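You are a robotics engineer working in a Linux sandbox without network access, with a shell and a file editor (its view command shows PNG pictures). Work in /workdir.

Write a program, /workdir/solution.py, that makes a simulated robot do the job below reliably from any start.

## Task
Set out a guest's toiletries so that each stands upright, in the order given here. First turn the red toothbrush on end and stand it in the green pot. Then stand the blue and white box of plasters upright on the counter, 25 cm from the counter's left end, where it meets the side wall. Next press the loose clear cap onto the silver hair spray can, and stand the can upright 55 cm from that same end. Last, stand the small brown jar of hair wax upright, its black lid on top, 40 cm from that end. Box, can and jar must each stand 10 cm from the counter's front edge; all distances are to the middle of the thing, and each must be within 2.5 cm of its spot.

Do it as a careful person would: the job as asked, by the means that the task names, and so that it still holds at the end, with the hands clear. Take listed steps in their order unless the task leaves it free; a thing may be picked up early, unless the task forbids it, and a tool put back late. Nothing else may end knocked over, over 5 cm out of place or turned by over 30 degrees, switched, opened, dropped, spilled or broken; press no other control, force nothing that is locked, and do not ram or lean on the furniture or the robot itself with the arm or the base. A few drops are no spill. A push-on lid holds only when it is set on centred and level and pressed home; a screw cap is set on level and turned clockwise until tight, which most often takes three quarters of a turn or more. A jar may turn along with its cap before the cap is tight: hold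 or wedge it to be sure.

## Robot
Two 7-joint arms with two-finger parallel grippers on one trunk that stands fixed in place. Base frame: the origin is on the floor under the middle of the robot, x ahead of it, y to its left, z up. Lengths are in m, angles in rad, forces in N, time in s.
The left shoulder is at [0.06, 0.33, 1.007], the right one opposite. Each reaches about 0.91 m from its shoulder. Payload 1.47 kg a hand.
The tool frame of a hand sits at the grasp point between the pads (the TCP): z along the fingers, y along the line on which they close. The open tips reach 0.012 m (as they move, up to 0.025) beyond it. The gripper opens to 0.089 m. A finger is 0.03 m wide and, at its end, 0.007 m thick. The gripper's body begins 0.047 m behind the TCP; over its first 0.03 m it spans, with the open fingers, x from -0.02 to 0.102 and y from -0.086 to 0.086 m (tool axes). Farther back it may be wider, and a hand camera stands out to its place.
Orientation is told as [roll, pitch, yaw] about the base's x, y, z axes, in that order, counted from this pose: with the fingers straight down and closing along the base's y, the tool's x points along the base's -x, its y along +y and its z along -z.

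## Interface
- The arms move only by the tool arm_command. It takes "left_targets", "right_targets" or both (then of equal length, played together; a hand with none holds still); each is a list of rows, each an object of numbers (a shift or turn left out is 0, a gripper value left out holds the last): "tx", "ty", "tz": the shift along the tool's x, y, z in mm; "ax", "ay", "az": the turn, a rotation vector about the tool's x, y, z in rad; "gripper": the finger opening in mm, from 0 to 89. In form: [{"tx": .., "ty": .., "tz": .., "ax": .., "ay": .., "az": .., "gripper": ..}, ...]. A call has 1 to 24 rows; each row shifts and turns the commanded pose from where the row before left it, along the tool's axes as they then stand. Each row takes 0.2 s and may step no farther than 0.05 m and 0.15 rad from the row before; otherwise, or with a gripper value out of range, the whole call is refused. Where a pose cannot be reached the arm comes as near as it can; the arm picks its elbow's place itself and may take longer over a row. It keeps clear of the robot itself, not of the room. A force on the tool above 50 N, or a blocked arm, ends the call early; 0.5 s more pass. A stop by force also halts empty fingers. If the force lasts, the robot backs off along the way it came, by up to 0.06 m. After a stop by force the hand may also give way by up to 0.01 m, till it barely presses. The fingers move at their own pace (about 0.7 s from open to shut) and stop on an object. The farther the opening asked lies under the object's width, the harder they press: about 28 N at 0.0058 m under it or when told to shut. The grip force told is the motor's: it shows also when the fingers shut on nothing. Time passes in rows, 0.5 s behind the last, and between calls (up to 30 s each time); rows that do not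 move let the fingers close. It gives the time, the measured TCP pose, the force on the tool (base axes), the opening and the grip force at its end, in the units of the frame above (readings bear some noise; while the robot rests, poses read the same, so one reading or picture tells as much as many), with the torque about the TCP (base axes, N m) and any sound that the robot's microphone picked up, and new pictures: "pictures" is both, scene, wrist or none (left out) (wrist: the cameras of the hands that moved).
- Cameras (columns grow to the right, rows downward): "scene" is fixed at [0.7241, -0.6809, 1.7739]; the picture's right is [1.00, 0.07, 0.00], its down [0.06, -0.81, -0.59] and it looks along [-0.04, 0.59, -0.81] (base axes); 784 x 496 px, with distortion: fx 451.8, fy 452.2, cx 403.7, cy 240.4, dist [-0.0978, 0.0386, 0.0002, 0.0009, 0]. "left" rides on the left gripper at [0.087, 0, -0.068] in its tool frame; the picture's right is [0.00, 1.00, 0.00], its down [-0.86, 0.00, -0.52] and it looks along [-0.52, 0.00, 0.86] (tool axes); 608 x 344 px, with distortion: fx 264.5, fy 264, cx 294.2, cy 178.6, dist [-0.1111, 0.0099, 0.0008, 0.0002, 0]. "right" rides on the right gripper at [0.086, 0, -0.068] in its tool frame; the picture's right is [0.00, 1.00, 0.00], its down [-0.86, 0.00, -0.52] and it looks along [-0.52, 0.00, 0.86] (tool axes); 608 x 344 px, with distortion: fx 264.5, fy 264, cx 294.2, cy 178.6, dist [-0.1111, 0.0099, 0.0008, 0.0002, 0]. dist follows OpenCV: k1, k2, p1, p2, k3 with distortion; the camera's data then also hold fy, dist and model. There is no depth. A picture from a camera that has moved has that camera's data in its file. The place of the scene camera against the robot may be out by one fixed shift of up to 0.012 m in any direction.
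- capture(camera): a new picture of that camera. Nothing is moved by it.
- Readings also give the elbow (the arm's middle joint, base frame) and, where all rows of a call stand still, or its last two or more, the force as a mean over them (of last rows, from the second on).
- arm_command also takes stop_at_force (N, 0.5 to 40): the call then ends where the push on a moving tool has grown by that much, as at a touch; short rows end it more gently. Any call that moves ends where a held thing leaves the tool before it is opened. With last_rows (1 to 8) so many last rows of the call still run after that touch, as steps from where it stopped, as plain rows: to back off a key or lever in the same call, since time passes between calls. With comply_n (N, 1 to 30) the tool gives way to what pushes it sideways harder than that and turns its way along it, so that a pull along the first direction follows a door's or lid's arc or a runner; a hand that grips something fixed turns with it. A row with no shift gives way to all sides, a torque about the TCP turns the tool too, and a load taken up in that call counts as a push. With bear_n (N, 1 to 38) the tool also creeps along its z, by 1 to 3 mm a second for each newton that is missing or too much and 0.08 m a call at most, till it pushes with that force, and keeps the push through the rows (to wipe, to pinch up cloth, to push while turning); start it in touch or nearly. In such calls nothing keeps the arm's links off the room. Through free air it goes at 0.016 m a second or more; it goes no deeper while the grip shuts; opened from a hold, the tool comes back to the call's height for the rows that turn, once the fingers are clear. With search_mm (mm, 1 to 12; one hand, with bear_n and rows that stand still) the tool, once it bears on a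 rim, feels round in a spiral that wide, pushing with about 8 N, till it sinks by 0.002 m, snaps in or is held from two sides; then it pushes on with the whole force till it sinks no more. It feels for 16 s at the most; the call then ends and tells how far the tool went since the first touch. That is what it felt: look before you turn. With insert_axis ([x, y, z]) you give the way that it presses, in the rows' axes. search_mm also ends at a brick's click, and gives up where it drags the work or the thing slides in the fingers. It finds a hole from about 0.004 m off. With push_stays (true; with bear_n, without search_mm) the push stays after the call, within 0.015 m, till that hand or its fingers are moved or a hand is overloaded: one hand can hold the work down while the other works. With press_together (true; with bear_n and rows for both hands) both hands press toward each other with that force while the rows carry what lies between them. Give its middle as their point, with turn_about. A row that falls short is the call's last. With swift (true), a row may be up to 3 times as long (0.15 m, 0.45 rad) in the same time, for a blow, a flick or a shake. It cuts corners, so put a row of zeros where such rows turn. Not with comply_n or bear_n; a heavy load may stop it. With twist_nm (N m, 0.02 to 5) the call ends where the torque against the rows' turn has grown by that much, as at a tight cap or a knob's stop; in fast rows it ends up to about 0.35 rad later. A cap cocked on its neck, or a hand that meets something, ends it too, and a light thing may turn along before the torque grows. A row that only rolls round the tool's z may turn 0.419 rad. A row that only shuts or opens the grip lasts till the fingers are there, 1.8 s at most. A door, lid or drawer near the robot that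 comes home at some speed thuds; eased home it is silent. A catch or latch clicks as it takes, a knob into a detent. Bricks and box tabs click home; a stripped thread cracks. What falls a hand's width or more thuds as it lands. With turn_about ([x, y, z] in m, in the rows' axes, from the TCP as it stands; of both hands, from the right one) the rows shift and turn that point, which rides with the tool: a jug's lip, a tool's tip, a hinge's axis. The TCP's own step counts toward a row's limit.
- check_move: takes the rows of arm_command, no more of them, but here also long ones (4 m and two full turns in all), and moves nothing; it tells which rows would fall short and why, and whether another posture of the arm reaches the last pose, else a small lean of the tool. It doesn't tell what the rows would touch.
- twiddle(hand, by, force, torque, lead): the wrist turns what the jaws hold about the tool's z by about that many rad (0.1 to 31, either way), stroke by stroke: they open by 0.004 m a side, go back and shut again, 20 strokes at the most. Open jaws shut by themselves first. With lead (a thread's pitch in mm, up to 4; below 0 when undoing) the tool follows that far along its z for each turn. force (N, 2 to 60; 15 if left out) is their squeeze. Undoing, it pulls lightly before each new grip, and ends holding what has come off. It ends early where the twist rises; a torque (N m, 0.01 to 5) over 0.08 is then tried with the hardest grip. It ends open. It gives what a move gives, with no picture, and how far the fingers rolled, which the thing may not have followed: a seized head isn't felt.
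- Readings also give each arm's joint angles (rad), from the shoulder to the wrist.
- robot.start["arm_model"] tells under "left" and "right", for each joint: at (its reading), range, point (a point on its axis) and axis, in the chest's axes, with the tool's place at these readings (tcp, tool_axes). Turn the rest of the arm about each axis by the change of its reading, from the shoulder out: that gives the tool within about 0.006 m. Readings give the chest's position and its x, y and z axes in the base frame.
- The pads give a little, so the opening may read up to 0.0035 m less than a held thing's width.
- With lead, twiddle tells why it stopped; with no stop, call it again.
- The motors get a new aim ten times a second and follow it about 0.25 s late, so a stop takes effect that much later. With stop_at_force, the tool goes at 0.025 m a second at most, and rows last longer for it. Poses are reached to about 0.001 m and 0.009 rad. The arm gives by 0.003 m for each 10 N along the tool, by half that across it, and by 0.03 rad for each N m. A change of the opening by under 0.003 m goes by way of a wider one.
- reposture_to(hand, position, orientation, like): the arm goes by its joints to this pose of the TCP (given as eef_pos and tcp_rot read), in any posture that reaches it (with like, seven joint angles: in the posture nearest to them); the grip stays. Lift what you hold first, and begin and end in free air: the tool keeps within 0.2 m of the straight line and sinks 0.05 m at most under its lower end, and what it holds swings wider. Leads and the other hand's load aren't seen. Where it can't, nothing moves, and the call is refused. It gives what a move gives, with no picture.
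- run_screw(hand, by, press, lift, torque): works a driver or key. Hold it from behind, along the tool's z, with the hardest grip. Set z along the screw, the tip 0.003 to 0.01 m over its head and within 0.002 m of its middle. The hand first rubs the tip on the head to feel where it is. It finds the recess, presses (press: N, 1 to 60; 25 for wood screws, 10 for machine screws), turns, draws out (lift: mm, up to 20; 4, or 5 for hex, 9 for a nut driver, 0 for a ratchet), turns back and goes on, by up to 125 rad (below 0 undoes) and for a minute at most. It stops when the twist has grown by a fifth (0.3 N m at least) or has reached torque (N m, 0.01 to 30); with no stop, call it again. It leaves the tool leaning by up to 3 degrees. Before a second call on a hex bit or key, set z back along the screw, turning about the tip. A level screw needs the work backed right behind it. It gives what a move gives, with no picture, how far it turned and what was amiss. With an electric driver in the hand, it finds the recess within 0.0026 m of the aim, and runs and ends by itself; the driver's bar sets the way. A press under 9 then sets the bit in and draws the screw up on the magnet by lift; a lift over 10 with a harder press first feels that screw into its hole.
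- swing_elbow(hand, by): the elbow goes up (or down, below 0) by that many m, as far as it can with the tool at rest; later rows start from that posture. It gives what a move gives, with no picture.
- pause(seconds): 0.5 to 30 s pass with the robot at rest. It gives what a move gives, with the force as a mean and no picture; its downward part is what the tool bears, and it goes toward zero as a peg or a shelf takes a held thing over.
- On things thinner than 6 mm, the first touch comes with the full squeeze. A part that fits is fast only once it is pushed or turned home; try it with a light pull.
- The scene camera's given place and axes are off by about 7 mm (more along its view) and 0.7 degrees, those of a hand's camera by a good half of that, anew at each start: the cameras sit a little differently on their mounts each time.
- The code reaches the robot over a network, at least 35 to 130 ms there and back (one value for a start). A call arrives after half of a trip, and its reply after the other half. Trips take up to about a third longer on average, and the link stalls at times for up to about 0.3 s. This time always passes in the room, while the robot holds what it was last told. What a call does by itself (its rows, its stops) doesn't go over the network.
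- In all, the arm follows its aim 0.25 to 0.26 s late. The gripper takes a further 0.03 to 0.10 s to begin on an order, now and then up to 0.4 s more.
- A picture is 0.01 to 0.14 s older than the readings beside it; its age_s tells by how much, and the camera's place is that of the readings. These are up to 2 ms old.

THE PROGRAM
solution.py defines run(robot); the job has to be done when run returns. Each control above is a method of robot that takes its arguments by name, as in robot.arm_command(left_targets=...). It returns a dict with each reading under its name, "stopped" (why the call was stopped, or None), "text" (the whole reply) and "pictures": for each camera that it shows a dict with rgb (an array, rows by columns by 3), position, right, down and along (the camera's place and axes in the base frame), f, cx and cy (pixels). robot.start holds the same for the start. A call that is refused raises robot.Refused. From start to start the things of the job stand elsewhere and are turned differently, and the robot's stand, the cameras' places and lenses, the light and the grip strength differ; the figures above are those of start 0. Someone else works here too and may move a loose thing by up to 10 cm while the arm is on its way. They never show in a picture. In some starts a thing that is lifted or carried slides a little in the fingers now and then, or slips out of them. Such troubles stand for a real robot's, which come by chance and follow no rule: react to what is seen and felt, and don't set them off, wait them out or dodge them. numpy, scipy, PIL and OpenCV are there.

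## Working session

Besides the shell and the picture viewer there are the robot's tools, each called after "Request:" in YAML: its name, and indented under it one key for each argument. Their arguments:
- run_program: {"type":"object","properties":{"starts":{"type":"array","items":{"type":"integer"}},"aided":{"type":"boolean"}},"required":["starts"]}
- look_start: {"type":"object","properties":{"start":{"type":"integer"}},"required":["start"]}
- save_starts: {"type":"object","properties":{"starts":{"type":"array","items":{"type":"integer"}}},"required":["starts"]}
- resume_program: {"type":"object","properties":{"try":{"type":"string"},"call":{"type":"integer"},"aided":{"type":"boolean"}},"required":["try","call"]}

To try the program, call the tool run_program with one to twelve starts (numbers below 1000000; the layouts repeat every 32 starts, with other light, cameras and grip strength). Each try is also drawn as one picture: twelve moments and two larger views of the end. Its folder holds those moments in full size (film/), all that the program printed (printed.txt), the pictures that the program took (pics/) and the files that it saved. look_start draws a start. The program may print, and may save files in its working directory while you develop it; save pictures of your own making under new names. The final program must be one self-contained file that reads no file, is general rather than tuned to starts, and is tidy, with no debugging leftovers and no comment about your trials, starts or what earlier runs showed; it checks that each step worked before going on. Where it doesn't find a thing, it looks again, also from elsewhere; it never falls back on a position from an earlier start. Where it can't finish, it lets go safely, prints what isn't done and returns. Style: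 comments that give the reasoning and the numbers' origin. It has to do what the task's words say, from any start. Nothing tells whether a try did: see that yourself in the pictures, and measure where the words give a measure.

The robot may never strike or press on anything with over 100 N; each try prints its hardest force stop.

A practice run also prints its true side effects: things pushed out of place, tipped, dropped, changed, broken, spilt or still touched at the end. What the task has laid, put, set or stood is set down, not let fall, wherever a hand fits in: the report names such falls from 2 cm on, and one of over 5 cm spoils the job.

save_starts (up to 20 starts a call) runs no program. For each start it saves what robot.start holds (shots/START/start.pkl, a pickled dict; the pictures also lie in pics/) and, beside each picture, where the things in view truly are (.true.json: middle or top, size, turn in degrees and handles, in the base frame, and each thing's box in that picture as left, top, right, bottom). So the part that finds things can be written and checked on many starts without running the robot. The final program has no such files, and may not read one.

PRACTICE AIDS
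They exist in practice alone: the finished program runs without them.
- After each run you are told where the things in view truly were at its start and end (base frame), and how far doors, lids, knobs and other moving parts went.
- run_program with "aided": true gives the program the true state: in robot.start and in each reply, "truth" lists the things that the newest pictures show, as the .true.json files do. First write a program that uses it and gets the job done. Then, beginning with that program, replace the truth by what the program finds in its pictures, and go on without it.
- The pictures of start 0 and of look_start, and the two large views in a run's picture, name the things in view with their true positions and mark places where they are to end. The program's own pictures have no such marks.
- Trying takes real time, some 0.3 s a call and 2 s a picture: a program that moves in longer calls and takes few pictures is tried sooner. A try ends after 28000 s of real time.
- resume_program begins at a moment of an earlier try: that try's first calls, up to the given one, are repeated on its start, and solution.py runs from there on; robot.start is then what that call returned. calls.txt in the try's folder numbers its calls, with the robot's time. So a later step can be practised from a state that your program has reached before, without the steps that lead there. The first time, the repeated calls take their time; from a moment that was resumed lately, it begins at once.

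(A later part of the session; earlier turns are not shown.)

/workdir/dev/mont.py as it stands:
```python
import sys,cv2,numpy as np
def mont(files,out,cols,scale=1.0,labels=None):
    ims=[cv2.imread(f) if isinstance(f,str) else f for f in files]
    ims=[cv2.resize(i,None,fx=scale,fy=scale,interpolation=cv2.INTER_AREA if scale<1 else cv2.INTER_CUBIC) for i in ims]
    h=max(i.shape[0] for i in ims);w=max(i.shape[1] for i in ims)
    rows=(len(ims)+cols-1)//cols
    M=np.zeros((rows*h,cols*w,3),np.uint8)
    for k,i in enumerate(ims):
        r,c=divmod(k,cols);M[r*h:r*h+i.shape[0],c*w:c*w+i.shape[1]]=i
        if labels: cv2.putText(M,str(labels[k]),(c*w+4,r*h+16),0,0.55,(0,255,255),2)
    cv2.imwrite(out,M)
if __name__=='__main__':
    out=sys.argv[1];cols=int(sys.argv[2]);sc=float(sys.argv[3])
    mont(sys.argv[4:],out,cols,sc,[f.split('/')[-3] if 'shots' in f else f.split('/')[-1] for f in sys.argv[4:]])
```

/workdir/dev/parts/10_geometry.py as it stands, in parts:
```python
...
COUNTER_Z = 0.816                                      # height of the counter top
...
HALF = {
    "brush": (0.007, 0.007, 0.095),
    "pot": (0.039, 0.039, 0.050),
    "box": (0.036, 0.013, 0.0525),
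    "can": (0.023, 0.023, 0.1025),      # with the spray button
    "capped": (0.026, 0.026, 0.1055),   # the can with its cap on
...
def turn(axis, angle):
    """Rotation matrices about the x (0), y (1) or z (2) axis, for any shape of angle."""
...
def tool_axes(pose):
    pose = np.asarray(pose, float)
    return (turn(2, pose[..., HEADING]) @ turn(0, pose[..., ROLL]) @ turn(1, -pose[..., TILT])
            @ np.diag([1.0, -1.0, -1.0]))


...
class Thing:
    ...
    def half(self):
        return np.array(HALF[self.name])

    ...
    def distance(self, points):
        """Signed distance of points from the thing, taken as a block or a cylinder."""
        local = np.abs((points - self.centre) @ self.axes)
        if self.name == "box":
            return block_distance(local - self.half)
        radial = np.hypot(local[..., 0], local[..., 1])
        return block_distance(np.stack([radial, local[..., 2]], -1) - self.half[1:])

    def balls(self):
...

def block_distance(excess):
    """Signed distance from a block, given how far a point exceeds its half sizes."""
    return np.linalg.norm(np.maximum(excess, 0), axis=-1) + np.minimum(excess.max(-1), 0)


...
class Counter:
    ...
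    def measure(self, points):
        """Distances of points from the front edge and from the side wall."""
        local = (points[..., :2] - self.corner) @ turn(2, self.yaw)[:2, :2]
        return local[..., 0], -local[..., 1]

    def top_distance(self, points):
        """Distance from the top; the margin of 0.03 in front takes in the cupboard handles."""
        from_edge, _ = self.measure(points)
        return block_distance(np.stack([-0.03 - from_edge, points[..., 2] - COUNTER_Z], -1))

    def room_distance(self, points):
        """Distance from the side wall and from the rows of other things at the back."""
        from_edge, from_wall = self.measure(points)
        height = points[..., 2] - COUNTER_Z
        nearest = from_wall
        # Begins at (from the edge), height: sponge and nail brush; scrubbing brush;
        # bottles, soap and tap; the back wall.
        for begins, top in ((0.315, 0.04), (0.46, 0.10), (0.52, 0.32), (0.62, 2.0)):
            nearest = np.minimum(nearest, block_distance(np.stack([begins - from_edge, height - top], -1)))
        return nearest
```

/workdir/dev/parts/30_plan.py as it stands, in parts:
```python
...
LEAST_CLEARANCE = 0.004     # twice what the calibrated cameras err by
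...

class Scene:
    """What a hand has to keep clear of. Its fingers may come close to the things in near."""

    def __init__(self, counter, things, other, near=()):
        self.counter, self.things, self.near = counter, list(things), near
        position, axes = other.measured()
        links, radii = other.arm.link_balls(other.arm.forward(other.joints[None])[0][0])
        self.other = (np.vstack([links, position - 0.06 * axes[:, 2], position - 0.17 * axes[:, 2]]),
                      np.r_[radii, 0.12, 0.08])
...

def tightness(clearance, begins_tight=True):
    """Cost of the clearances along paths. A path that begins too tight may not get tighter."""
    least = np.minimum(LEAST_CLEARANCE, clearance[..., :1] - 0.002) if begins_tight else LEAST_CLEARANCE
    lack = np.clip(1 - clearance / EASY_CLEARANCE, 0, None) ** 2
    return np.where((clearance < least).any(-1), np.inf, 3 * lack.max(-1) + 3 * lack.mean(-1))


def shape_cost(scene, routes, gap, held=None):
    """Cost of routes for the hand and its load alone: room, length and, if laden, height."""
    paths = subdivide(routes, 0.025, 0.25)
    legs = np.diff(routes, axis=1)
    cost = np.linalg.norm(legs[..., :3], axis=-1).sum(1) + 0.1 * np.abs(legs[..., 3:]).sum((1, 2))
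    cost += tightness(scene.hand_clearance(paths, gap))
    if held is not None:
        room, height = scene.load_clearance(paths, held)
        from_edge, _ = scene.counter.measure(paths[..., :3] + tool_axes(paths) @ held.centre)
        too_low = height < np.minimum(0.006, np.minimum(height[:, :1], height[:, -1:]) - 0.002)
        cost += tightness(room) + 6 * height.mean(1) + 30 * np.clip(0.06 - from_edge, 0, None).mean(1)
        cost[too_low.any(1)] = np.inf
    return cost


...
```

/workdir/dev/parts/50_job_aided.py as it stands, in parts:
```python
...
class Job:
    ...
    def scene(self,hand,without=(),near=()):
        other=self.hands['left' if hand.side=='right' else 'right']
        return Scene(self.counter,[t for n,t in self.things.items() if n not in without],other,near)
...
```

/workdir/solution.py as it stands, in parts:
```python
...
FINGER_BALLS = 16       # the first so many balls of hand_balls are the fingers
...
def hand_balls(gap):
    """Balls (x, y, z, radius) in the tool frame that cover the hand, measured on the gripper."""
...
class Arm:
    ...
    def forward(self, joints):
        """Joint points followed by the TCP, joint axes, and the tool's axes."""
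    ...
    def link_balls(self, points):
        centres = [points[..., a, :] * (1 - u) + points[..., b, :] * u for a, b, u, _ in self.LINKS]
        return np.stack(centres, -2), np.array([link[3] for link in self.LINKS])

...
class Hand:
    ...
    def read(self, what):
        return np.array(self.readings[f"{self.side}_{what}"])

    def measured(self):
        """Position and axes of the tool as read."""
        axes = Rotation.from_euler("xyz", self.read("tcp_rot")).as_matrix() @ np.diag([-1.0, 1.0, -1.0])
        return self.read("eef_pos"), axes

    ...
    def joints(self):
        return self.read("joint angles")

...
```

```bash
        r=hand.move(route[1:2],0.015); self.snap(hand,'lifted '+name); self.robot.show(name,hand)
        r=r or hand.move(route[2:],0.025,0.1); self.snap(hand,'carried '+name); self.robot.show(name,hand)
        if r: print('  carry stopped',r); time.sleep(0); self.robot.pause(seconds=2); self.snap(hand,'dropped '+name); self.robot.capture(camera='scene'); self.robot.show(name); raise RuntimeError
        return end
    def down(self,hand,name,g,end,force=2.5):
        t=hand.feel(raised(end,-0.008),force); print('  touch',t,np.round((hand.pose-end)[:3]*1000,1))
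        hand.grip(g.width+0.025); self.robot.note='released'; self.robot.show(name,hand)
        self.things[name]=hand.held.moved(*hand.measured()); hand.held=None
        if name=='brush':
            hand.move([hand.pose-np.r_[tool_axes(hand.pose)[:,2]*0.07,0,0,0]],0.02)
        else: hand.move([raised(hand.pose,0.06)],0.02)
        self.snap(hand,'after '+name); self.robot.show(name)
    def spot(self,name):
        def ends(held):
            c=standing(held.name,self.counter.place(FROM_EDGE,FROM_WALL[name])).centre
            p=holding_poses(held,c); cost=0.5*np.abs(np.cos(p[:,HEADING])) if name=='box' else np.zeros(len(p))
            return p,cost,LIFT
        return ends
    def run(self):
        self.done=set(); self.refresh(); L,R=self.hands['left'],self.hands['right']
        self.goto(R,[0.42,-0.3,1.16,0,0.5,0]); self.snap(R,'survey')
        self.goto(L,[0.42,0.22,1.16,0,0.5,0]); self.snap(L,'survey'); self.park(L)
        def pot(held):
            self.refresh(); c=self.things['pot'].centre.copy(); c[2]=COUNTER_Z+POT_FLOOR+0.095
            p=holding_poses(held,c); return p,np.zeros(len(p)),0.115,('pot',)
        g=self.pick(R,'brush',pot); end=self.carry(R,'brush',g,pot); self.down(R,'brush',g,end,1.5); self.park(R)
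        g=self.pick(L,'box',self.spot('box')); end=self.carry(L,'box',g,self.spot('box')); self.down(L,'box',g,end)
        def can(held):
            self.refresh(); c=self.things['can'].centre.copy(); c[2]=COUNTER_Z+CAP_SEAT+0.03
            p=holding_poses(held,c); return p,np.zeros(len(p)),0.07,('can',)
        g=self.pick(L,'cap',can); end=self.carry(L,'cap',g,can)
        self.refresh(); off=self.things['can'].centre[:2]-np.array(self.robot.T[NAMES['cap']]['centre'][:2]); print('  off',off)
        if np.linalg.norm(off)>0.01: end=self.carry(L,'cap',g,can)
        else: end[:2]+=off
        L.move([raised(end,0.06)],0.003); L.feel(raised(end,-0.012),3); print('  touch at',np.round((L.pose-end)[:3]*1000,1)); self.snap(L,'on can'); L.sounds=''
        t=L.feel(raised(L.pose,-0.008),16,0.001); print('  pressed',t,np.round((L.pose-end)[:3]*1000,1),L.read('force'),L.sounds); self.snap(L,'pressed'); self.robot.show('cap',L)
        self.done.add('can'); L.held=standing('capped',self.things.pop('can').centre).seen_from(*L.measured())
        end=self.carry(L,'can',g,self.spot('can')); print('  weight',L.mean_force()); self.down(L,'can',g,end); self.robot.show('cap')
        g=self.pick(L,'jar',self.spot('jar')); end=self.carry(L,'jar',g,self.spot('jar')); print('  weight',L.mean_force()); self.down(L,'jar',g,end); self.park(L); self.snap(L,'end')
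        for n in FROM_WALL: print(n,'off by',np.round((self.robot.T[NAMES[n]]['centre'][:2]-self.counter.place(FROM_EDGE,FROM_WALL[n]))*1000))
def run(robot):
    spy=Spy(robot); out=sys.stdout; sys.stdout=open('log.txt','w')
    try: Job(spy).run()
    except RuntimeError: print('gave up')
    finally: pickle.dump(spy.log,open('log.pkl','wb')); sys.stdout.close(); sys.stdout=out
import sys
E
cd /workdir; cat dev/parts/10* dev/parts/20* dev/parts/30* dev/parts/50_job_aided.py > solution.py
cat > dev/dry.py <<'E'
# kinematic stand-in for the robot: checks plans on the saved starts
import pickle,json,sys,numpy as np,importlib.util
sys.path.insert(0,'/workdir')
import solution as S
from scipy.spatial.transform import Rotation as Rot
class Fake:
    class Refused(Exception):pass
    def __init__(s,i):
        s.start=pickle.load(open(f'/workdir/shots/{i}/start.pkl','rb')); T={}
        for c in ['scene','left','right']:
            for t in json.load(open(f'/workdir/shots/{i}/pics/000_{c}.true.json'))['things']: T.setdefault(t['name'],t)
        j=T['hair wax tin']['centre']; T.setdefault('hair spray cap',dict(name='hair spray cap',centre=[j[0],j[1]+.1,.846],yaw=0))
        s.start['truth']=list(T.values()); s.st={k:v for k,v in s.start.items() if k not in('pictures','truth')}
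        s.arm={h:S.Arm(s.start['arm_model'][h],[0,0,1.007],np.eye(3)) for h in('left','right')}
    def arm_command(s,left_targets=None,right_targets=None,**k):
        h='left' if left_targets else 'right'; rows=left_targets or right_targets
        p=np.array(s.st[h+'_eef_pos']);R=Rot.from_euler('xyz',s.st[h+'_tcp_rot']).as_matrix()@np.diag([-1.,1,-1]); path=[]
        for r in rows:
            d=np.array([r.get(k,0) for k in('tx','ty','tz')])/1000;a=np.array([r.get(k,0) for k in('ax','ay','az')])
            assert np.linalg.norm(d)<=0.05 and np.linalg.norm(a)<=0.15,(d,a)
            p=p+R@d;R=R@Rot.from_rotvec(a).as_matrix(); path.append(S.pose_from(p,R,0))
            if 'gripper' in r: s.st[h+'_finger_gap']=r['gripper']/1000
        q=s.arm[h].follow(np.array(s.st[h+'_joint angles']),np.array([path]))[0][0,-1]
        s.st[h+'_joint angles']=q;s.st[h+'_eef_pos']=p;s.st[h+'_tcp_rot']=Rot.from_matrix(R@np.diag([-1.,1,-1])).as_euler('xyz')
        return dict(s.st)
    def capture(s,**k): return dict(text='',stopped=None)
    def pause(s,**k): return dict(s.st,**{'left_mean force':[0,0,0],'right_mean force':[0,0,0]})
if __name__=='__main__':
  for i in map(int,sys.argv[1:]):
    print('=====',i); spy=S.Spy(Fake(i)); S.Spy.show=lambda *a:None; j=S.Job(spy); j.dry=True
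    try: j.run()
    except RuntimeError: print('gave up')
E
python3 dev/dry.py 0 24 29 | grep -v '^  \|off by'
```

```text
===== 0
brush grasp [ 0.51 -0.2   0.84  0.26  0.17  0.  ] end [ 0.52 -0.41  0.96  1.57 -1.4   0.  ] cost 4.3 3.8 clear 0.042 plan s 12.2
box grasp [0.57 0.34 0.91 5.59 0.   0.  ] end [0.53 0.23 0.91 4.71 0.   0.  ] cost 0.9 0.4 clear 0.048 plan s 5.6
cap grasp [0.63 0.18 0.86 3.93 0.42 0.  ] end [ 0.64 -0.11  1.01  5.5   0.42  0.  ] cost 6.2 5.1 clear 0.03 plan s 110.5
jar grasp [0.63 0.08 0.88 5.5  0.   0.  ] end [0.53 0.08 0.88 5.5  0.   0.  ] cost 1.2 0.2 clear 0.045 plan s 3.5
===== 24
brush grasp [ 0.42 -0.37  0.84  1.64  0.17  0.  ] end [ 0.57 -0.4   0.96  2.09 -1.4   0.  ] cost 4.9 4.2 clear 0.056 plan s 11.6
box grasp [ 0.7   0.46  0.91  5.59 -0.35  0.16] end [ 0.48  0.26  0.91  4.71 -0.35  0.  ] cost 17.1 13.5 clear 0.028 plan s 19.3
cap grasp [0.58 0.23 0.86 5.24 0.   0.  ] end [ 0.51 -0.02  1.01  3.67  0.    0.  ] cost 5.3 5.0 clear 0.036 plan s 14.5
jar grasp [0.58 0.13 0.88 3.67 0.   0.  ] end [0.48 0.13 0.88 3.67 0.   0.  ] cost 1.0 0.2 clear 0.045 plan s 4.7
===== 29
brush grasp [ 0.46 -0.3   0.84 -0.26  0.17  0.  ] end [ 0.6  -0.12  0.96 -1.57 -1.4   0.  ] cost 4.0 3.6 clear 0.056 plan s 13.1
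box grasp [ 0.57  0.47  0.91  5.59 -0.35  0.16] end [ 0.48  0.26  0.91  4.71 -0.35  0.  ] cost 7.2 3.1 clear 0.023 plan s 18.5
cap grasp [0.58 0.23 0.86 5.24 0.   0.  ] end [0.56 0.06 1.01 5.24 0.   0.  ] cost 4.0 3.7 clear 0.036 plan s 34.9
jar grasp [0.58 0.13 0.88 5.24 0.   0.  ] end [0.48 0.13 0.88 5.24 0.   0.  ] cost 1.0 0.2 clear 0.045 plan s 4.0
```

```bash
cd /workdir; python3 - <<'E'
import re
p='dev/parts/10_geometry.py'; s=open(p).read()
s=s.replace('''        """Signed distance of points from the thing, taken as a block or a cylinder."""
        local = np.abs((points - self.centre) @ self.axes)
        if self.name == "box":
            return block_distance(local - self.half)
        radial = np.hypot(local[..., 0], local[..., 1])
        return block_distance(np.stack([radial, local[..., 2]], -1) - self.half[1:])
''','''        """Signed distance of points (3, ...) from the thing, taken as a block or a cylinder."""
        local = np.tensordot(self.axes.T.astype(points.dtype), points, 1)
        x, y, z = (np.abs(row - shift) for row, shift in zip(local, (self.centre @ self.axes).tolist()))
        a, b, c = HALF[self.name]
        if self.name == "box":
            return block_distance(block_distance(x - a, y - b), z - c)
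        return block_distance(np.sqrt(x * x + y * y) - a, z - c)
''')
s=s.replace('''def block_distance(excess):
    """Signed distance from a block, given how far a point exceeds its half sizes."""
    return np.linalg.norm(np.maximum(excess, 0), axis=-1) + np.minimum(excess.max(-1), 0)
''','''def block_distance(a, b):
    """Signed distance from a corner, given how far points lie outside its two faces."""
    return np.where((a > 0) & (b > 0), np.sqrt(a * a + b * b), np.maximum(a, b))
''')
s=s.replace('''        """Distances of points from the front edge and from the side wall."""
        local = (points[..., :2] - self.corner) @ turn(2, self.yaw)[:2, :2]
        return local[..., 0], -local[..., 1]
''','''        """Distances of points (2 or 3, ...) from the front edge and from the side wall."""
        x, y = points[0] - float(self.corner[0]), points[1] - float(self.corner[1])
        cos, sin = float(np.cos(self.yaw)), float(np.sin(self.yaw))
        return cos * x + sin * y, sin * x - cos * y
''')
s=s.replace("block_distance(np.stack([-0.03 - from_edge, points[..., 2] - COUNTER_Z], -1))","block_distance(-0.03 - from_edge, points[2] - COUNTER_Z)")
s=s.replace("height = points[..., 2] - COUNTER_Z","height = points[2] - COUNTER_Z")
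s=s.replace("block_distance(np.stack([begins - from_edge, height - top], -1))","block_distance(begins - from_edge, height - top)")
open(p,'w').write(s)
p='dev/parts/30_plan.py'; s=open(p).read()
a=s.index('class Scene:'); b=s.index('def tightness')
s=s[:a]+'''def carried_points(poses, balls):
    """Centres (3, ball, ...) of balls given in the tool frame, at any shape of poses."""
    axes = np.moveaxis(tool_axes(poses), (-1, -2), (0, 1)).astype(np.float32)
    points = np.swapaxes(np.tensordot(balls[:, :3].astype(np.float32), axes, 1), 0, 1)
    return points + np.moveaxis(poses[..., :3], -1, 0)[:, None].astype(np.float32)


def least(distances, radii):
    """The least clearance of any ball, from the distances (ball, ...) of their centres."""
    return (distances - radii.astype(np.float32).reshape((-1,) + (1,) * (distances.ndim - 1))).min(0)


class Scene:
    """What a hand has to keep clear of. Its fingers may come close to the things in near."""

    def __init__(self, counter, things, other, near=()):
        self.counter, self.things, self.near = counter, list(things), near
        position, axes = other.measured()
        links, radii = other.arm.link_balls(other.arm.forward(other.joints[None])[0][0])
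        self.other = (np.vstack([links, position - 0.06 * axes[:, 2], position - 0.17 * axes[:, 2]]),
                      np.r_[radii, 0.12, 0.08])

    def hand_clearance(self, poses, gap):
        balls = hand_balls(gap)
        points = carried_points(poses, balls)
        room = self.counter.room_distance(points)
        # The fingers' height over the counter is set by the grasp itself.
        body = points[:, FINGER_BALLS:]
        close = self.counter.top_distance(body)
        for thing in self.things:
            if thing.name in self.near:
                close = np.minimum(close, thing.distance(body) + 0.01)
            else:
                room = np.minimum(room, thing.distance(points))
        return np.minimum(least(room, balls[:, 3]), least(close, balls[FINGER_BALLS:, 3]))

    def load_clearance(self, poses, held):
        """The held thing's distance from other things, and its height over the counter."""
        balls = held.balls()
        points = carried_points(poses, balls)
        room = self.counter.room_distance(points)
        for thing in self.things:
            room = np.minimum(room, thing.distance(points))
        return least(room, balls[:, 3]), least(points[2], balls[:, 3]) - COUNTER_Z

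    def arm_clearance(self, arm, joint_points):
        centres, radii = arm.link_balls(joint_points)
        points = np.moveaxis(centres, (-1, -2), (0, 1))
        room = np.minimum(self.counter.room_distance(points), self.counter.top_distance(points))
        for thing in self.things:
            room = np.minimum(room, thing.distance(points))
        room = least(room, radii)
        # Toward the other arm, the hand counts as two more balls.
        points = np.concatenate([points, np.moveaxis(joint_points[..., 6:, :], (-1, -2), (0, 1))], 1)
        for centre, radius in zip(*self.other):
            apart = np.sqrt(sum((row - c) ** 2 for row, c in zip(points, centre))) - radius
            room = np.minimum(room, least(apart, np.r_[radii, 0.08, 0.08]))
        return room


'''+s[b:]
s=s.replace("    least = np.minimum(LEAST_CLEARANCE","    needed = np.minimum(LEAST_CLEARANCE").replace("(clearance < least)","(clearance < needed)")
s=s.replace("from_edge, _ = scene.counter.measure(paths[..., :3] + tool_axes(paths) @ held.centre)","from_edge, _ = scene.counter.measure(carried_points(paths, held.centre[None])[:, 0])")
open(p,'w').write(s)
E
cat dev/parts/10* dev/parts/20* dev/parts/30* dev/parts/50_job_aided.py > solution.py
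python3 -m cProfile -s tottime dev/dry.py 0 24 | grep -v '^  [a-z]\|off by' | head -30
```

```text
===== 0
brush grasp [ 0.51 -0.2   0.84  0.26  0.17  0.  ] end [ 0.52 -0.41  0.96  1.57 -1.4   0.  ] cost 4.3 3.8 clear 0.042 plan s 2.5
box grasp [0.57 0.34 0.91 5.59 0.   0.  ] end [0.53 0.23 0.91 4.71 0.   0.  ] cost 0.9 0.4 clear 0.048 plan s 1.9
cap grasp [0.63 0.18 0.86 3.93 0.42 0.  ] end [ 0.64 -0.11  1.01  5.5   0.42  0.  ] cost 6.2 5.1 clear 0.03 plan s 39.3
jar grasp [0.63 0.08 0.88 5.5  0.   0.  ] end [0.53 0.08 0.88 5.5  0.   0.  ] cost 1.2 0.2 clear 0.045 plan s 2.4
===== 24
brush grasp [ 0.42 -0.37  0.84  1.64  0.17  0.  ] end [ 0.57 -0.4   0.96  2.09 -1.4   0.  ] cost 4.9 4.2 clear 0.056 plan s 3.6
box grasp [ 0.7   0.46  0.91  5.59 -0.35  0.16] end [ 0.48  0.26  0.91  4.71 -0.35  0.  ] cost 17.1 13.5 clear 0.028 plan s 9.3
cap grasp [0.58 0.23 0.86 5.24 0.   0.  ] end [ 0.51 -0.02  1.01  3.67  0.    0.  ] cost 5.3 5.0 clear 0.036 plan s 4.2
jar grasp [0.58 0.13 0.88 3.67 0.   0.  ] end [0.48 0.13 0.88 3.67 0.   0.  ] cost 1.0 0.2 clear 0.045 plan s 2.5
         6362583 function calls (6347770 primitive calls) in 82.307 seconds

   Ordered by: internal time

   ncalls  tottime  percall  cumtime  percall filename:lineno(function)
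    15780   13.879    0.001   17.811    0.001 solution.py:227(forward)
     8206   11.965    0.001   11.975    0.001 solution.py:138(block_distance)
     4757    8.195    0.002   11.204    0.002 numeric.py:1002(tensordot)
      270    6.644    0.025   35.247    0.131 solution.py:242(follow)
     3895    3.003    0.001   23.418    0.006 solution.py:114(distance)
    15436    2.893    0.000    3.552    0.000 _linalg.py:382(solve)
    43367    2.878    0.000    2.878    0.000 {method 'reshape' of 'numpy.ndarray' objects}
    15580    2.878    0.000    2.878    0.000 solution.py:117(<genexpr>)
     9851    2.809    0.000    5.539    0.001 solution.py:66(tool_axes)
    31947    2.369    0.000    2.581    0.000 solution.py:40(turn)
    39217    1.861    0.000    1.985    0.000 shape_base.py:380(stack)
     1518    1.588    0.001    1.588    0.001 solution.py:156(measure)
      326    1.505    0.005   26.193    0.080 solution.py:387(hand_clearance)
    34006    1.315    0.000    1.731    0.000 _index_tricks_impl.py:344(__getitem__)
      783    1.227    0.002    6.539    0.008 solution.py:167(room_distance)
```

Request:
run_program:
  starts: [0,24,5]
  aided: true

```text
start 0: the program ran to its end; ended at 167 s after 80 calls; force stops 0; side effects: hair spray tipped; hair spray/cap tipped; picture: runs/006_start0/film.png
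truly, at the start (base frame, m): toothbrush middle [0.555, -0.188, 0.824], turned -165.0 degrees; toothbrush pot top [0.521, -0.435, 0.822], turned 84.0 degrees; box of plasters middle [0.568, 0.338, 0.868], turned -40.0 degrees; short counter top [0.815, 0.17, 0.816], turned -90.0 degrees; hair spray can middle [0.645, -0.111, 0.91], turned -167.0 degrees; hair wax tin middle [0.63, 0.08, 0.85], turned -90.0 degrees; spray button middle [0.645, -0.111, 1.013], slid to -0.0 (shut 0.0, open 0.003); wax tin lid middle [0.63, 0.08, 0.88], turned -90.0 degrees; hair spray cap middle [0.63, 0.18, 0.846], turned -90.0 degrees
truly, at the end (base frame, m): toothbrush middle [0.556, -0.19, 0.824], turned -166.0 degrees; toothbrush pot top [0.521, -0.435, 0.822], turned 84.0 degrees; box of plasters middle [0.53, 0.23, 0.868], turned -90.0 degrees; short counter top [0.815, 0.17, 0.816], turned -90.0 degrees; hair spray can middle [0.55, -0.099, 0.839], turned 72.0 degrees; hair wax tin middle [0.568, 0.065, 0.85], turned -77.0 degrees; toothbrush pot middle [0.521, -0.435, 0.866], turned 84.0 degrees
truly, parts that move: spray button slides from 0 (shut) to 3 (open) mm: -0 at the start, -0 to -0 on the way, -0 at the end; left cupboard door turns from 0 (shut) to 95 (open) degrees: 0 at the start, 0 to 0 on the way, 0 at the end; top towel drawer slides from 0 (shut) to 400 (open) mm: 0 at the start, 0 to 0 on the way, 0 at the end; soap pump slides from 0 (shut) to 15 (open) mm: -0 at the start, -0 to -0 on the way, -0 at the end

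start 24: the program ran to its end; ended at 149 s after 79 calls; force stops 0; side effects: none; picture: runs/006_start24/film.png
truly, at the start (base frame, m): toothbrush middle [0.422, -0.329, 0.824], turned -86.0 degrees; toothbrush pot top [0.585, -0.424, 0.822], turned 99.0 degrees; box of plasters middle [0.692, 0.487, 0.868], turned -40.0 degrees; short counter top [0.765, 0.22, 0.816], turned -90.0 degrees; hair spray can middle [0.508, -0.02, 0.91], turned -130.0 degrees; hair wax tin middle [0.58, 0.13, 0.85], turned -90.0 degrees; spray button middle [0.508, -0.02, 1.013], slid to -0.0 (shut 0.0, open 0.003); wax tin lid middle [0.58, 0.13, 0.88], turned -90.0 degrees
truly, at the end (base frame, m): toothbrush middle [0.596, -0.439, 0.905], turned -64.0 degrees; box of plasters middle [0.48, 0.282, 0.868], turned -90.0 degrees; short counter top [0.765, 0.22, 0.816], turned -90.0 degrees; hair spray can middle [0.481, -0.019, 0.91], turned -130.0 degrees; hair wax tin middle [0.48, 0.131, 0.85], turned -90.0 degrees; wax tin lid middle [0.48, 0.131, 0.88], turned -90.0 degrees; hair spray cap middle [0.481, -0.019, 0.997], turned -180.0 degrees; toothbrush pot middle [0.585, -0.424, 0.866], turned 99.0 degrees
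truly, parts that move: spray button slides from 0 (shut) to 3 (open) mm: -0 at the start, -0 to -0 on the way, -0 at the end; left cupboard door turns from 0 (shut) to 95 (open) degrees: 0 at the start, 0 to 0 on the way, 0 at the end; drain stopper slides from 0 (shut) to 11 (open) mm: -0 at the start, -0 to -0 on the way, -0 at the end; shower gel bottle flip lid turns from 0 (shut) to 150 (open) degrees: -0 at the start, -0 to -0 on the way, -0 at the end; conditioner bottle flip lid turns from 0 (shut) to 150 (open) degrees: -0 at the start, -0 to -0 on the way, -0 at the end; top towel drawer slides from 0 (shut) to 400 (open) mm: 0 at the start, 0 to 0 on the way, 0 at the end; cream cleaner flip lid turns from 0 (shut) to 150 (open) degrees: -0 at the start, -0 to -0 on the way, -0 at the end; second towel drawer slides from 0 (shut) to 400 (open) mm: 0 at the start, 0 to 0 on the way, 0 at the end

start 5: the program ran to its end; ended at 37 s after 20 calls; force stops 0; side effects: none; picture: runs/006_start5/film.png
truly, at the start (base frame, m): toothbrush middle [0.473, -0.275, 0.824], turned 163.0 degrees; box of plasters middle [0.528, 0.422, 0.868], turned -40.0 degrees; short counter top [0.765, 0.27, 0.816], turned -90.0 degrees; hair spray can middle [0.426, 0.073, 0.91], turned -43.0 degrees; hair wax tin middle [0.58, 0.18, 0.85], turned -90.0 degrees; spray button middle [0.426, 0.073, 1.013], slid to -0.0 (shut 0.0, open 0.003); toothbrush pot middle [0.44, -0.084, 0.866], turned -156.0 degrees; wax tin lid middle [0.58, 0.18, 0.88], turned -90.0 degrees
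truly, at the end (base frame, m): toothbrush middle [0.474, -0.275, 0.824], turned 163.0 degrees; box of plasters middle [0.528, 0.422, 0.868], turned -40.0 degrees; short counter top [0.765, 0.27, 0.816], turned -90.0 degrees; hair spray can middle [0.426, 0.073, 0.91], turned -43.0 degrees; hair wax tin middle [0.58, 0.18, 0.85], turned -90.0 degrees; toothbrush pot middle [0.44, -0.084, 0.866], turned -156.0 degrees; spray button middle [0.426, 0.073, 1.013], slid to -0.0 (shut 0.0, open 0.003); left cupboard door middle [0.409, -0.191, 0.443], turned to 0.0 degrees (shut 0.0, open 95.0); wax tin lid middle [0.58, 0.18, 0.88], turned -90.0 degrees; sponge middle [0.73, 0.07, 0.832]; hair spray cap middle [0.58, 0.28, 0.846], turned -90.0 degrees
truly, parts that move: spray button slides from 0 (shut) to 3 (open) mm: -0 at the start, -0 to -0 on the way, -0 at the end; left cupboard door turns from 0 (shut) to 95 (open) degrees: 0 at the start, 0 to 0 on the way, 0 at the end
```

```bash
cd /workdir; for d in $(ls -d runs/* | tail -3); do echo == $d; cut -c1-220 $d/log.txt; tail -5 $d/printed.txt; done
```

```text
== runs/006_start0
brush grasp [ 0.51 -0.2   0.84  0.26  0.17  0.  ] end [ 0.52 -0.41  0.96  1.57 -1.4   0.  ] cost 4.3 3.8 clear 0.042 plan s 3.0
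    around brush brush [0.556, -0.19, 0.824] tilt 3 yaw -166.0 [0.816, 0.833] (array([37.,  2., 30.]), 0.0, 20.6)
    lifted brush brush [0.556, -0.19, 0.824] tilt 0 yaw -166.0 [0.816, 0.833] (array([34.,  3., 44.]), 0.0, 20.8)
    carried brush brush [0.556, -0.19, 0.824] tilt 0 yaw -166.0 [0.816, 0.833] (array([ 285.,   33., -175.]), 0.0, 20.1)
  touch False [ 0.  0. -8.]
    released brush [0.556, -0.19, 0.824] tilt 0 yaw -166.0 [0.816, 0.833] (array([ 164.,   33., -197.]), 0.0308, 0.0)
    after brush brush [0.556, -0.19, 0.824] tilt 0 yaw -166.0 [0.816, 0.833] 
box grasp [0.57 0.34 0.91 5.59 0.   0.  ] end [0.53 0.23 0.91 4.71 0.   0.  ] cost 0.9 0.4 clear 0.048 plan s 2.3
    around box box [0.568, 0.338, 0.869] tilt 0 yaw -40.0 [0.816, 0.921] (array([ 0., -0., 41.]), 0.0251, 28.2)
    lifted box box [0.569, 0.339, 0.884] tilt 0 yaw -40.0 [0.832, 0.937] (array([ 1., -0., 41.]), 0.0251, 27.5)
    carried box box [0.53, 0.23, 0.884] tilt 0 yaw -90.0 [0.832, 0.937] (array([-0.,  0., 42.]), 0.0251, 28.0)
  touch True [ 0.5  0.2 -1.3]
    released box [0.53, 0.23, 0.868] tilt 0 yaw -90.0 [0.816, 0.921] (array([ 0.,  0., 42.]), 0.0514, 0.0)
    after box box [0.53, 0.23, 0.868] tilt 0 yaw -90.0 [0.816, 0.921] 
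cap grasp [0.63 0.18 0.86 3.93 0.42 0.  ] end [ 0.64 -0.11  1.01  5.5   0.42  0.  ] cost 6.0 4.9 clear 0.03 plan s 33.7
    around cap cap [0.63, 0.18, 0.846] tilt 0 yaw -90.0 [0.816, 0.876] (array([-7.,  0., 15.]), 0.0508, 28.1)
    lifted cap cap [0.63, 0.181, 0.861] tilt 0 yaw -90.0 [0.831, 0.891] (array([-6.,  0., 15.]), 0.0508, 28.4)
    carried cap cap [0.644, -0.111, 1.066] tilt 0 yaw 0.0 [1.036, 1.096] (array([-7.,  0., 15.]), 0.0508, 28.0)
  off [0.001 0.   ]
  touch at [-0.1  0.   1.9]
  pressed False [-0.1  0.  -6.1] [-1.4  0.7  8.5] 
    pressed cap [0.647, -0.112, 0.998] tilt 1 yaw 0.0 [0.968, 1.028] (array([-6., -0., 15.]), 0.0508, 28.1)
    lifted can can [0.645, -0.111, 0.91] tilt 0 yaw -166.0 [0.816, 1.004] (array([-50.,   2., 109.]), 0.0508, 28.3)
  !! call 57 t=136.4 hair spray can moved [0.645, -0.111, 0.91] -> [0.555, -0.083, 0.839] tilt 90 yaw -166.0->-108.0 hands [0.19 0.6 ]
    carried can can [0.555, -0.083, 0.839] tilt 90 yaw -108.0 [0.808, 0.871] (array([-55.,  -9., 184.]), 0.0508, 27.4)
  weight [ 0.03 -0.01 -0.16]
  touch False [ 0.  0. -8.]
  !! call 61 t=141.0 hair spray can moved [0.555, -0.083, 0.839] -> [0.554, -0.087, 0.839] tilt 90 yaw -108.0->-108.0 hands [0.17 0.59]
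  !! call 61 t=141.0 hair spray cap moved [0.531, -0.071, 0.99] -> [0.57, 0.029, 0.852] tilt 176 yaw 0.0->-38.0 hands [0.19 0.67]
  call 61 heard: thud
    released can [0.554, -0.087, 0.839] tilt 90 yaw -108.0 [0.81, 0.869] (array([-45.,  -4., 164.]), 0.0769, 0.2)
  !! call 62 t=142.8 hair spray cap moved [0.57, 0.029, 0.852] -> [0.574, 0.041, 0.846] tilt 180 yaw -38.0->-38.0 hands [0.25 0.69]
    after can can [0.554, -0.087, 0.839] tilt 90 yaw -108.0 [0.81, 0.869] 
    after can cap [0.574, 0.041, 0.846] tilt 180 yaw -38.0 [0.816, 0.876] 
jar grasp [0.63 0.08 0.88 5.5  0.   0.  ] end [0.53 0.08 0.88 5.5  0.   0.  ] cost 0.7 0.2 clear 0.045 plan s 1.7
  touched on the way down [0.002  0.0001 0.013  0.     0.     0.    ]
    around jar jar [0.632, 0.082, 0.851] tilt 2 yaw -90.0 [0.816, 0.886] (array([-3., -1., 45.]), 0.0551, 27.9)
    lifted jar jar [0.632, 0.081, 0.851] tilt 2 yaw -90.0 [0.816, 0.886] (array([-2., -0., 45.]), 0.0551, 27.4)
  !! call 72 t=157.3 hair spray can moved [0.554, -0.087, 0.839] -> [0.551, -0.097, 0.839] tilt 90 yaw -108.0->72.0 hands [0.19 0.58]
  !! call 72 t=157.3 hair spray cap moved [0.581, 0.046, 0.852] -> [0.466, -0.028, 0.842] tilt 90 yaw -37.0->94.0 hands [0.14 0.6 ]
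    carried jar jar [0.546, 0.075, 0.859] tilt 31 yaw -92.0 [0.812, 0.905] (array([13., -6., 38.]), 0.0565, 28.3)
  weight [2.42 0.28 7.35]
  touch True [-0.4 -0.3 21. ]
  !! call 76 t=161.3 hair wax tin moved [0.543, 0.075, 0.859] -> [0.568, 0.065, 0.85] tilt 0 yaw -92.0->-77.0 hands [0.06 0.7 ]
    released jar [0.568, 0.065, 0.85] tilt 0 yaw -77.0 [0.816, 0.884] (array([ 38., -17.,  47.]), 0.0808, 0.1)
    after jar jar [0.568, 0.065, 0.85] tilt 0 yaw -77.0 [0.816, 0.884] 
box off by [0. 0.]
can off by [ 20. -29.]
jar off by [ 38. -15.]
== runs/006_start24
brush grasp [ 0.42 -0.37  0.84  1.64  0.17  0.  ] end [ 0.57 -0.4   0.96  2.09 -1.4   0.  ] cost 4.9 4.2 clear 0.056 plan s 3.1
    around brush brush [0.422, -0.329, 0.824] tilt 0 yaw -86.0 [0.816, 0.833] (array([37.,  1., 28.]), 0.0087, 27.8)
    lifted brush brush [0.422, -0.33, 0.842] tilt 0 yaw -86.0 [0.833, 0.851] (array([37., -0., 27.]), 0.0087, 28.4)
    carried brush brush [0.583, -0.421, 1.033] tilt 90 yaw 168.0 [0.938, 1.128] (array([36.,  0., 27.]), 0.0087, 27.6)
  touch True [ 0.  -0.4 -1. ]
  !! call 21 t=46.4 toothbrush moved [0.6, -0.435, 0.906] -> [0.596, -0.439, 0.905] tilt 65 yaw -59.0->-64.0 hands [0.85 0.07]
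    released brush [0.596, -0.439, 0.905] tilt 65 yaw -64.0 [0.819, 0.992] (array([44.,  2., 51.]), 0.0308, 0.1)
    after brush brush [0.596, -0.439, 0.905] tilt 65 yaw -64.0 [0.819, 0.992] 
box grasp [ 0.7   0.46  0.91  5.59 -0.35  0.16] end [ 0.48  0.26  0.91  4.71 -0.35  0.  ] cost 17.1 13.5 clear 0.028 plan s 6.6
    around box box [0.687, 0.481, 0.87] tilt 9 yaw -40.0 [0.816, 0.924] (array([-6.,  0., 49.]), 0.0239, 27.6)
    lifted box box [0.688, 0.48, 0.924] tilt 9 yaw -40.0 [0.87, 0.978] (array([-6.,  1., 49.]), 0.0235, 27.9)
    carried box box [0.481, 0.282, 0.882] tilt 1 yaw -90.0 [0.829, 0.935] (array([-6., -0., 49.]), 0.0235, 27.7)
  touch True [0.6 1.4 2. ]
    released box [0.48, 0.282, 0.868] tilt 0 yaw -90.0 [0.816, 0.921] (array([-6.,  1., 50.]), 0.0504, 0.1)
    after box box [0.48, 0.282, 0.868] tilt 0 yaw -90.0 [0.816, 0.921] 
cap grasp [0.58 0.23 0.86 5.24 0.   0.  ] end [ 0.51 -0.02  1.01  3.67  0.    0.  ] cost 5.3 5.0 clear 0.036 plan s 3.8
    around cap cap [0.58, 0.23, 0.846] tilt 0 yaw -90.0 [0.816, 0.876] (array([-1., -0., 16.]), 0.0511, 27.6)
    lifted cap cap [0.58, 0.23, 0.991] tilt 0 yaw -90.0 [0.961, 1.021] (array([-1., -0., 16.]), 0.0511, 27.9)
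    carried cap cap [0.507, -0.02, 1.066] tilt 0 yaw -180.0 [1.035, 1.096] (array([-1.,  0., 15.]), 0.0511, 27.4)
  off [0.001 0.   ]
  touch at [-1.6 -0.9  0.9]
  call 52 heard: snap
  pressed False [-1.6 -0.9 -7.1] [-0.8  0.5 11.1] heard: snap
    pressed cap [0.508, -0.02, 0.997] tilt 0 yaw -180.0 [0.967, 1.027] (array([-0.,  1., 16.]), 0.0511, 28.1)
    lifted can can [0.507, -0.021, 0.924] tilt 0 yaw -130.0 [0.83, 1.018] (array([  0.,   0., 103.]), 0.0511, 27.6)
    carried can can [0.481, -0.02, 0.925] tilt 1 yaw -130.0 [0.83, 1.019] (array([ -0.,  -0., 102.]), 0.0511, 27.1)
  weight [ 0.13 -0.29 -1.52]
  touch True [ 0.9 -0.1  0.4]
    released can [0.481, -0.019, 0.91] tilt 0 yaw -130.0 [0.816, 1.004] (array([ -0.,   1., 103.]), 0.0774, 0.1)
    after can can [0.481, -0.019, 0.91] tilt 0 yaw -130.0 [0.816, 1.004] 
    after can cap [0.481, -0.019, 0.997] tilt 0 yaw -180.0 [0.967, 1.027] 
jar grasp [0.58 0.13 0.88 3.67 0.   0.  ] end [0.48 0.13 0.88 3.67 0.   0.  ] cost 0.6 0.2 clear 0.045 plan s 1.9
    around jar jar [0.58, 0.13, 0.85] tilt 0 yaw -90.0 [0.816, 0.884] (array([ 0., -1., 27.]), 0.0553, 27.9)
    lifted jar jar [0.58, 0.13, 0.865] tilt 0 yaw -90.0 [0.831, 0.899] (array([ 0., -0., 26.]), 0.0553, 27.5)
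    carried jar jar [0.48, 0.13, 0.864] tilt 0 yaw -90.0 [0.83, 0.898] (array([ 0.,  0., 27.]), 0.0553, 28.2)
  weight [ 0.07 -0.1  -1.16]
  touch True [0.8 0.8 0.5]
    released jar [0.48, 0.131, 0.85] tilt 0 yaw -90.0 [0.816, 0.884] (array([ 0.,  0., 26.]), 0.0808, 0.0)
    after jar jar [0.48, 0.131, 0.85] tilt 0 yaw -90.0 [0.816, 0.884] 
box off by [0. 2.]
can off by [1. 1.]
jar off by [0. 1.]
== runs/006_start5
brush grasp [ 0.43 -0.26  0.84  2.84 -0.17  0.  ] end [ 0.45 -0.1   0.96  2.09  1.4   0.  ] cost 4.7 3.9 clear 0.056 plan s 3.1
    around brush brush [0.474, -0.273, 0.824] tilt 11 yaw 163.0 [0.815, 0.834] (array([-37.,   2.,  30.]), 0.0002, 22.4)
  !! call 15 stop: stopped in row 3 (right hand): the held thing left the tool; the commanded pose is now the measured one
    lifted brush brush [0.474, -0.275, 0.824] tilt 0 yaw 163.0 [0.816, 0.833] (array([-37.,   1.,  36.]), 0.0002, 22.6)
    carried brush brush [0.474, -0.275, 0.824] tilt 0 yaw 163.0 [0.816, 0.833] (array([-37.,   1.,  36.]), 0.0002, 22.6)
  carry stopped stopped in row 3 (right hand): the held thing left the tool; the commanded pose is now the measured one
    dropped brush brush [0.474, -0.275, 0.824] tilt 0 yaw 163.0 [0.816, 0.833] 
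gave up
```

```bash
cd /workdir; python3 dev/mont.py dev/m1.png 4 0.75 $(ls runs/006_start24/pics/*.png | grep -v 000_)
```

```text
(no output)
```

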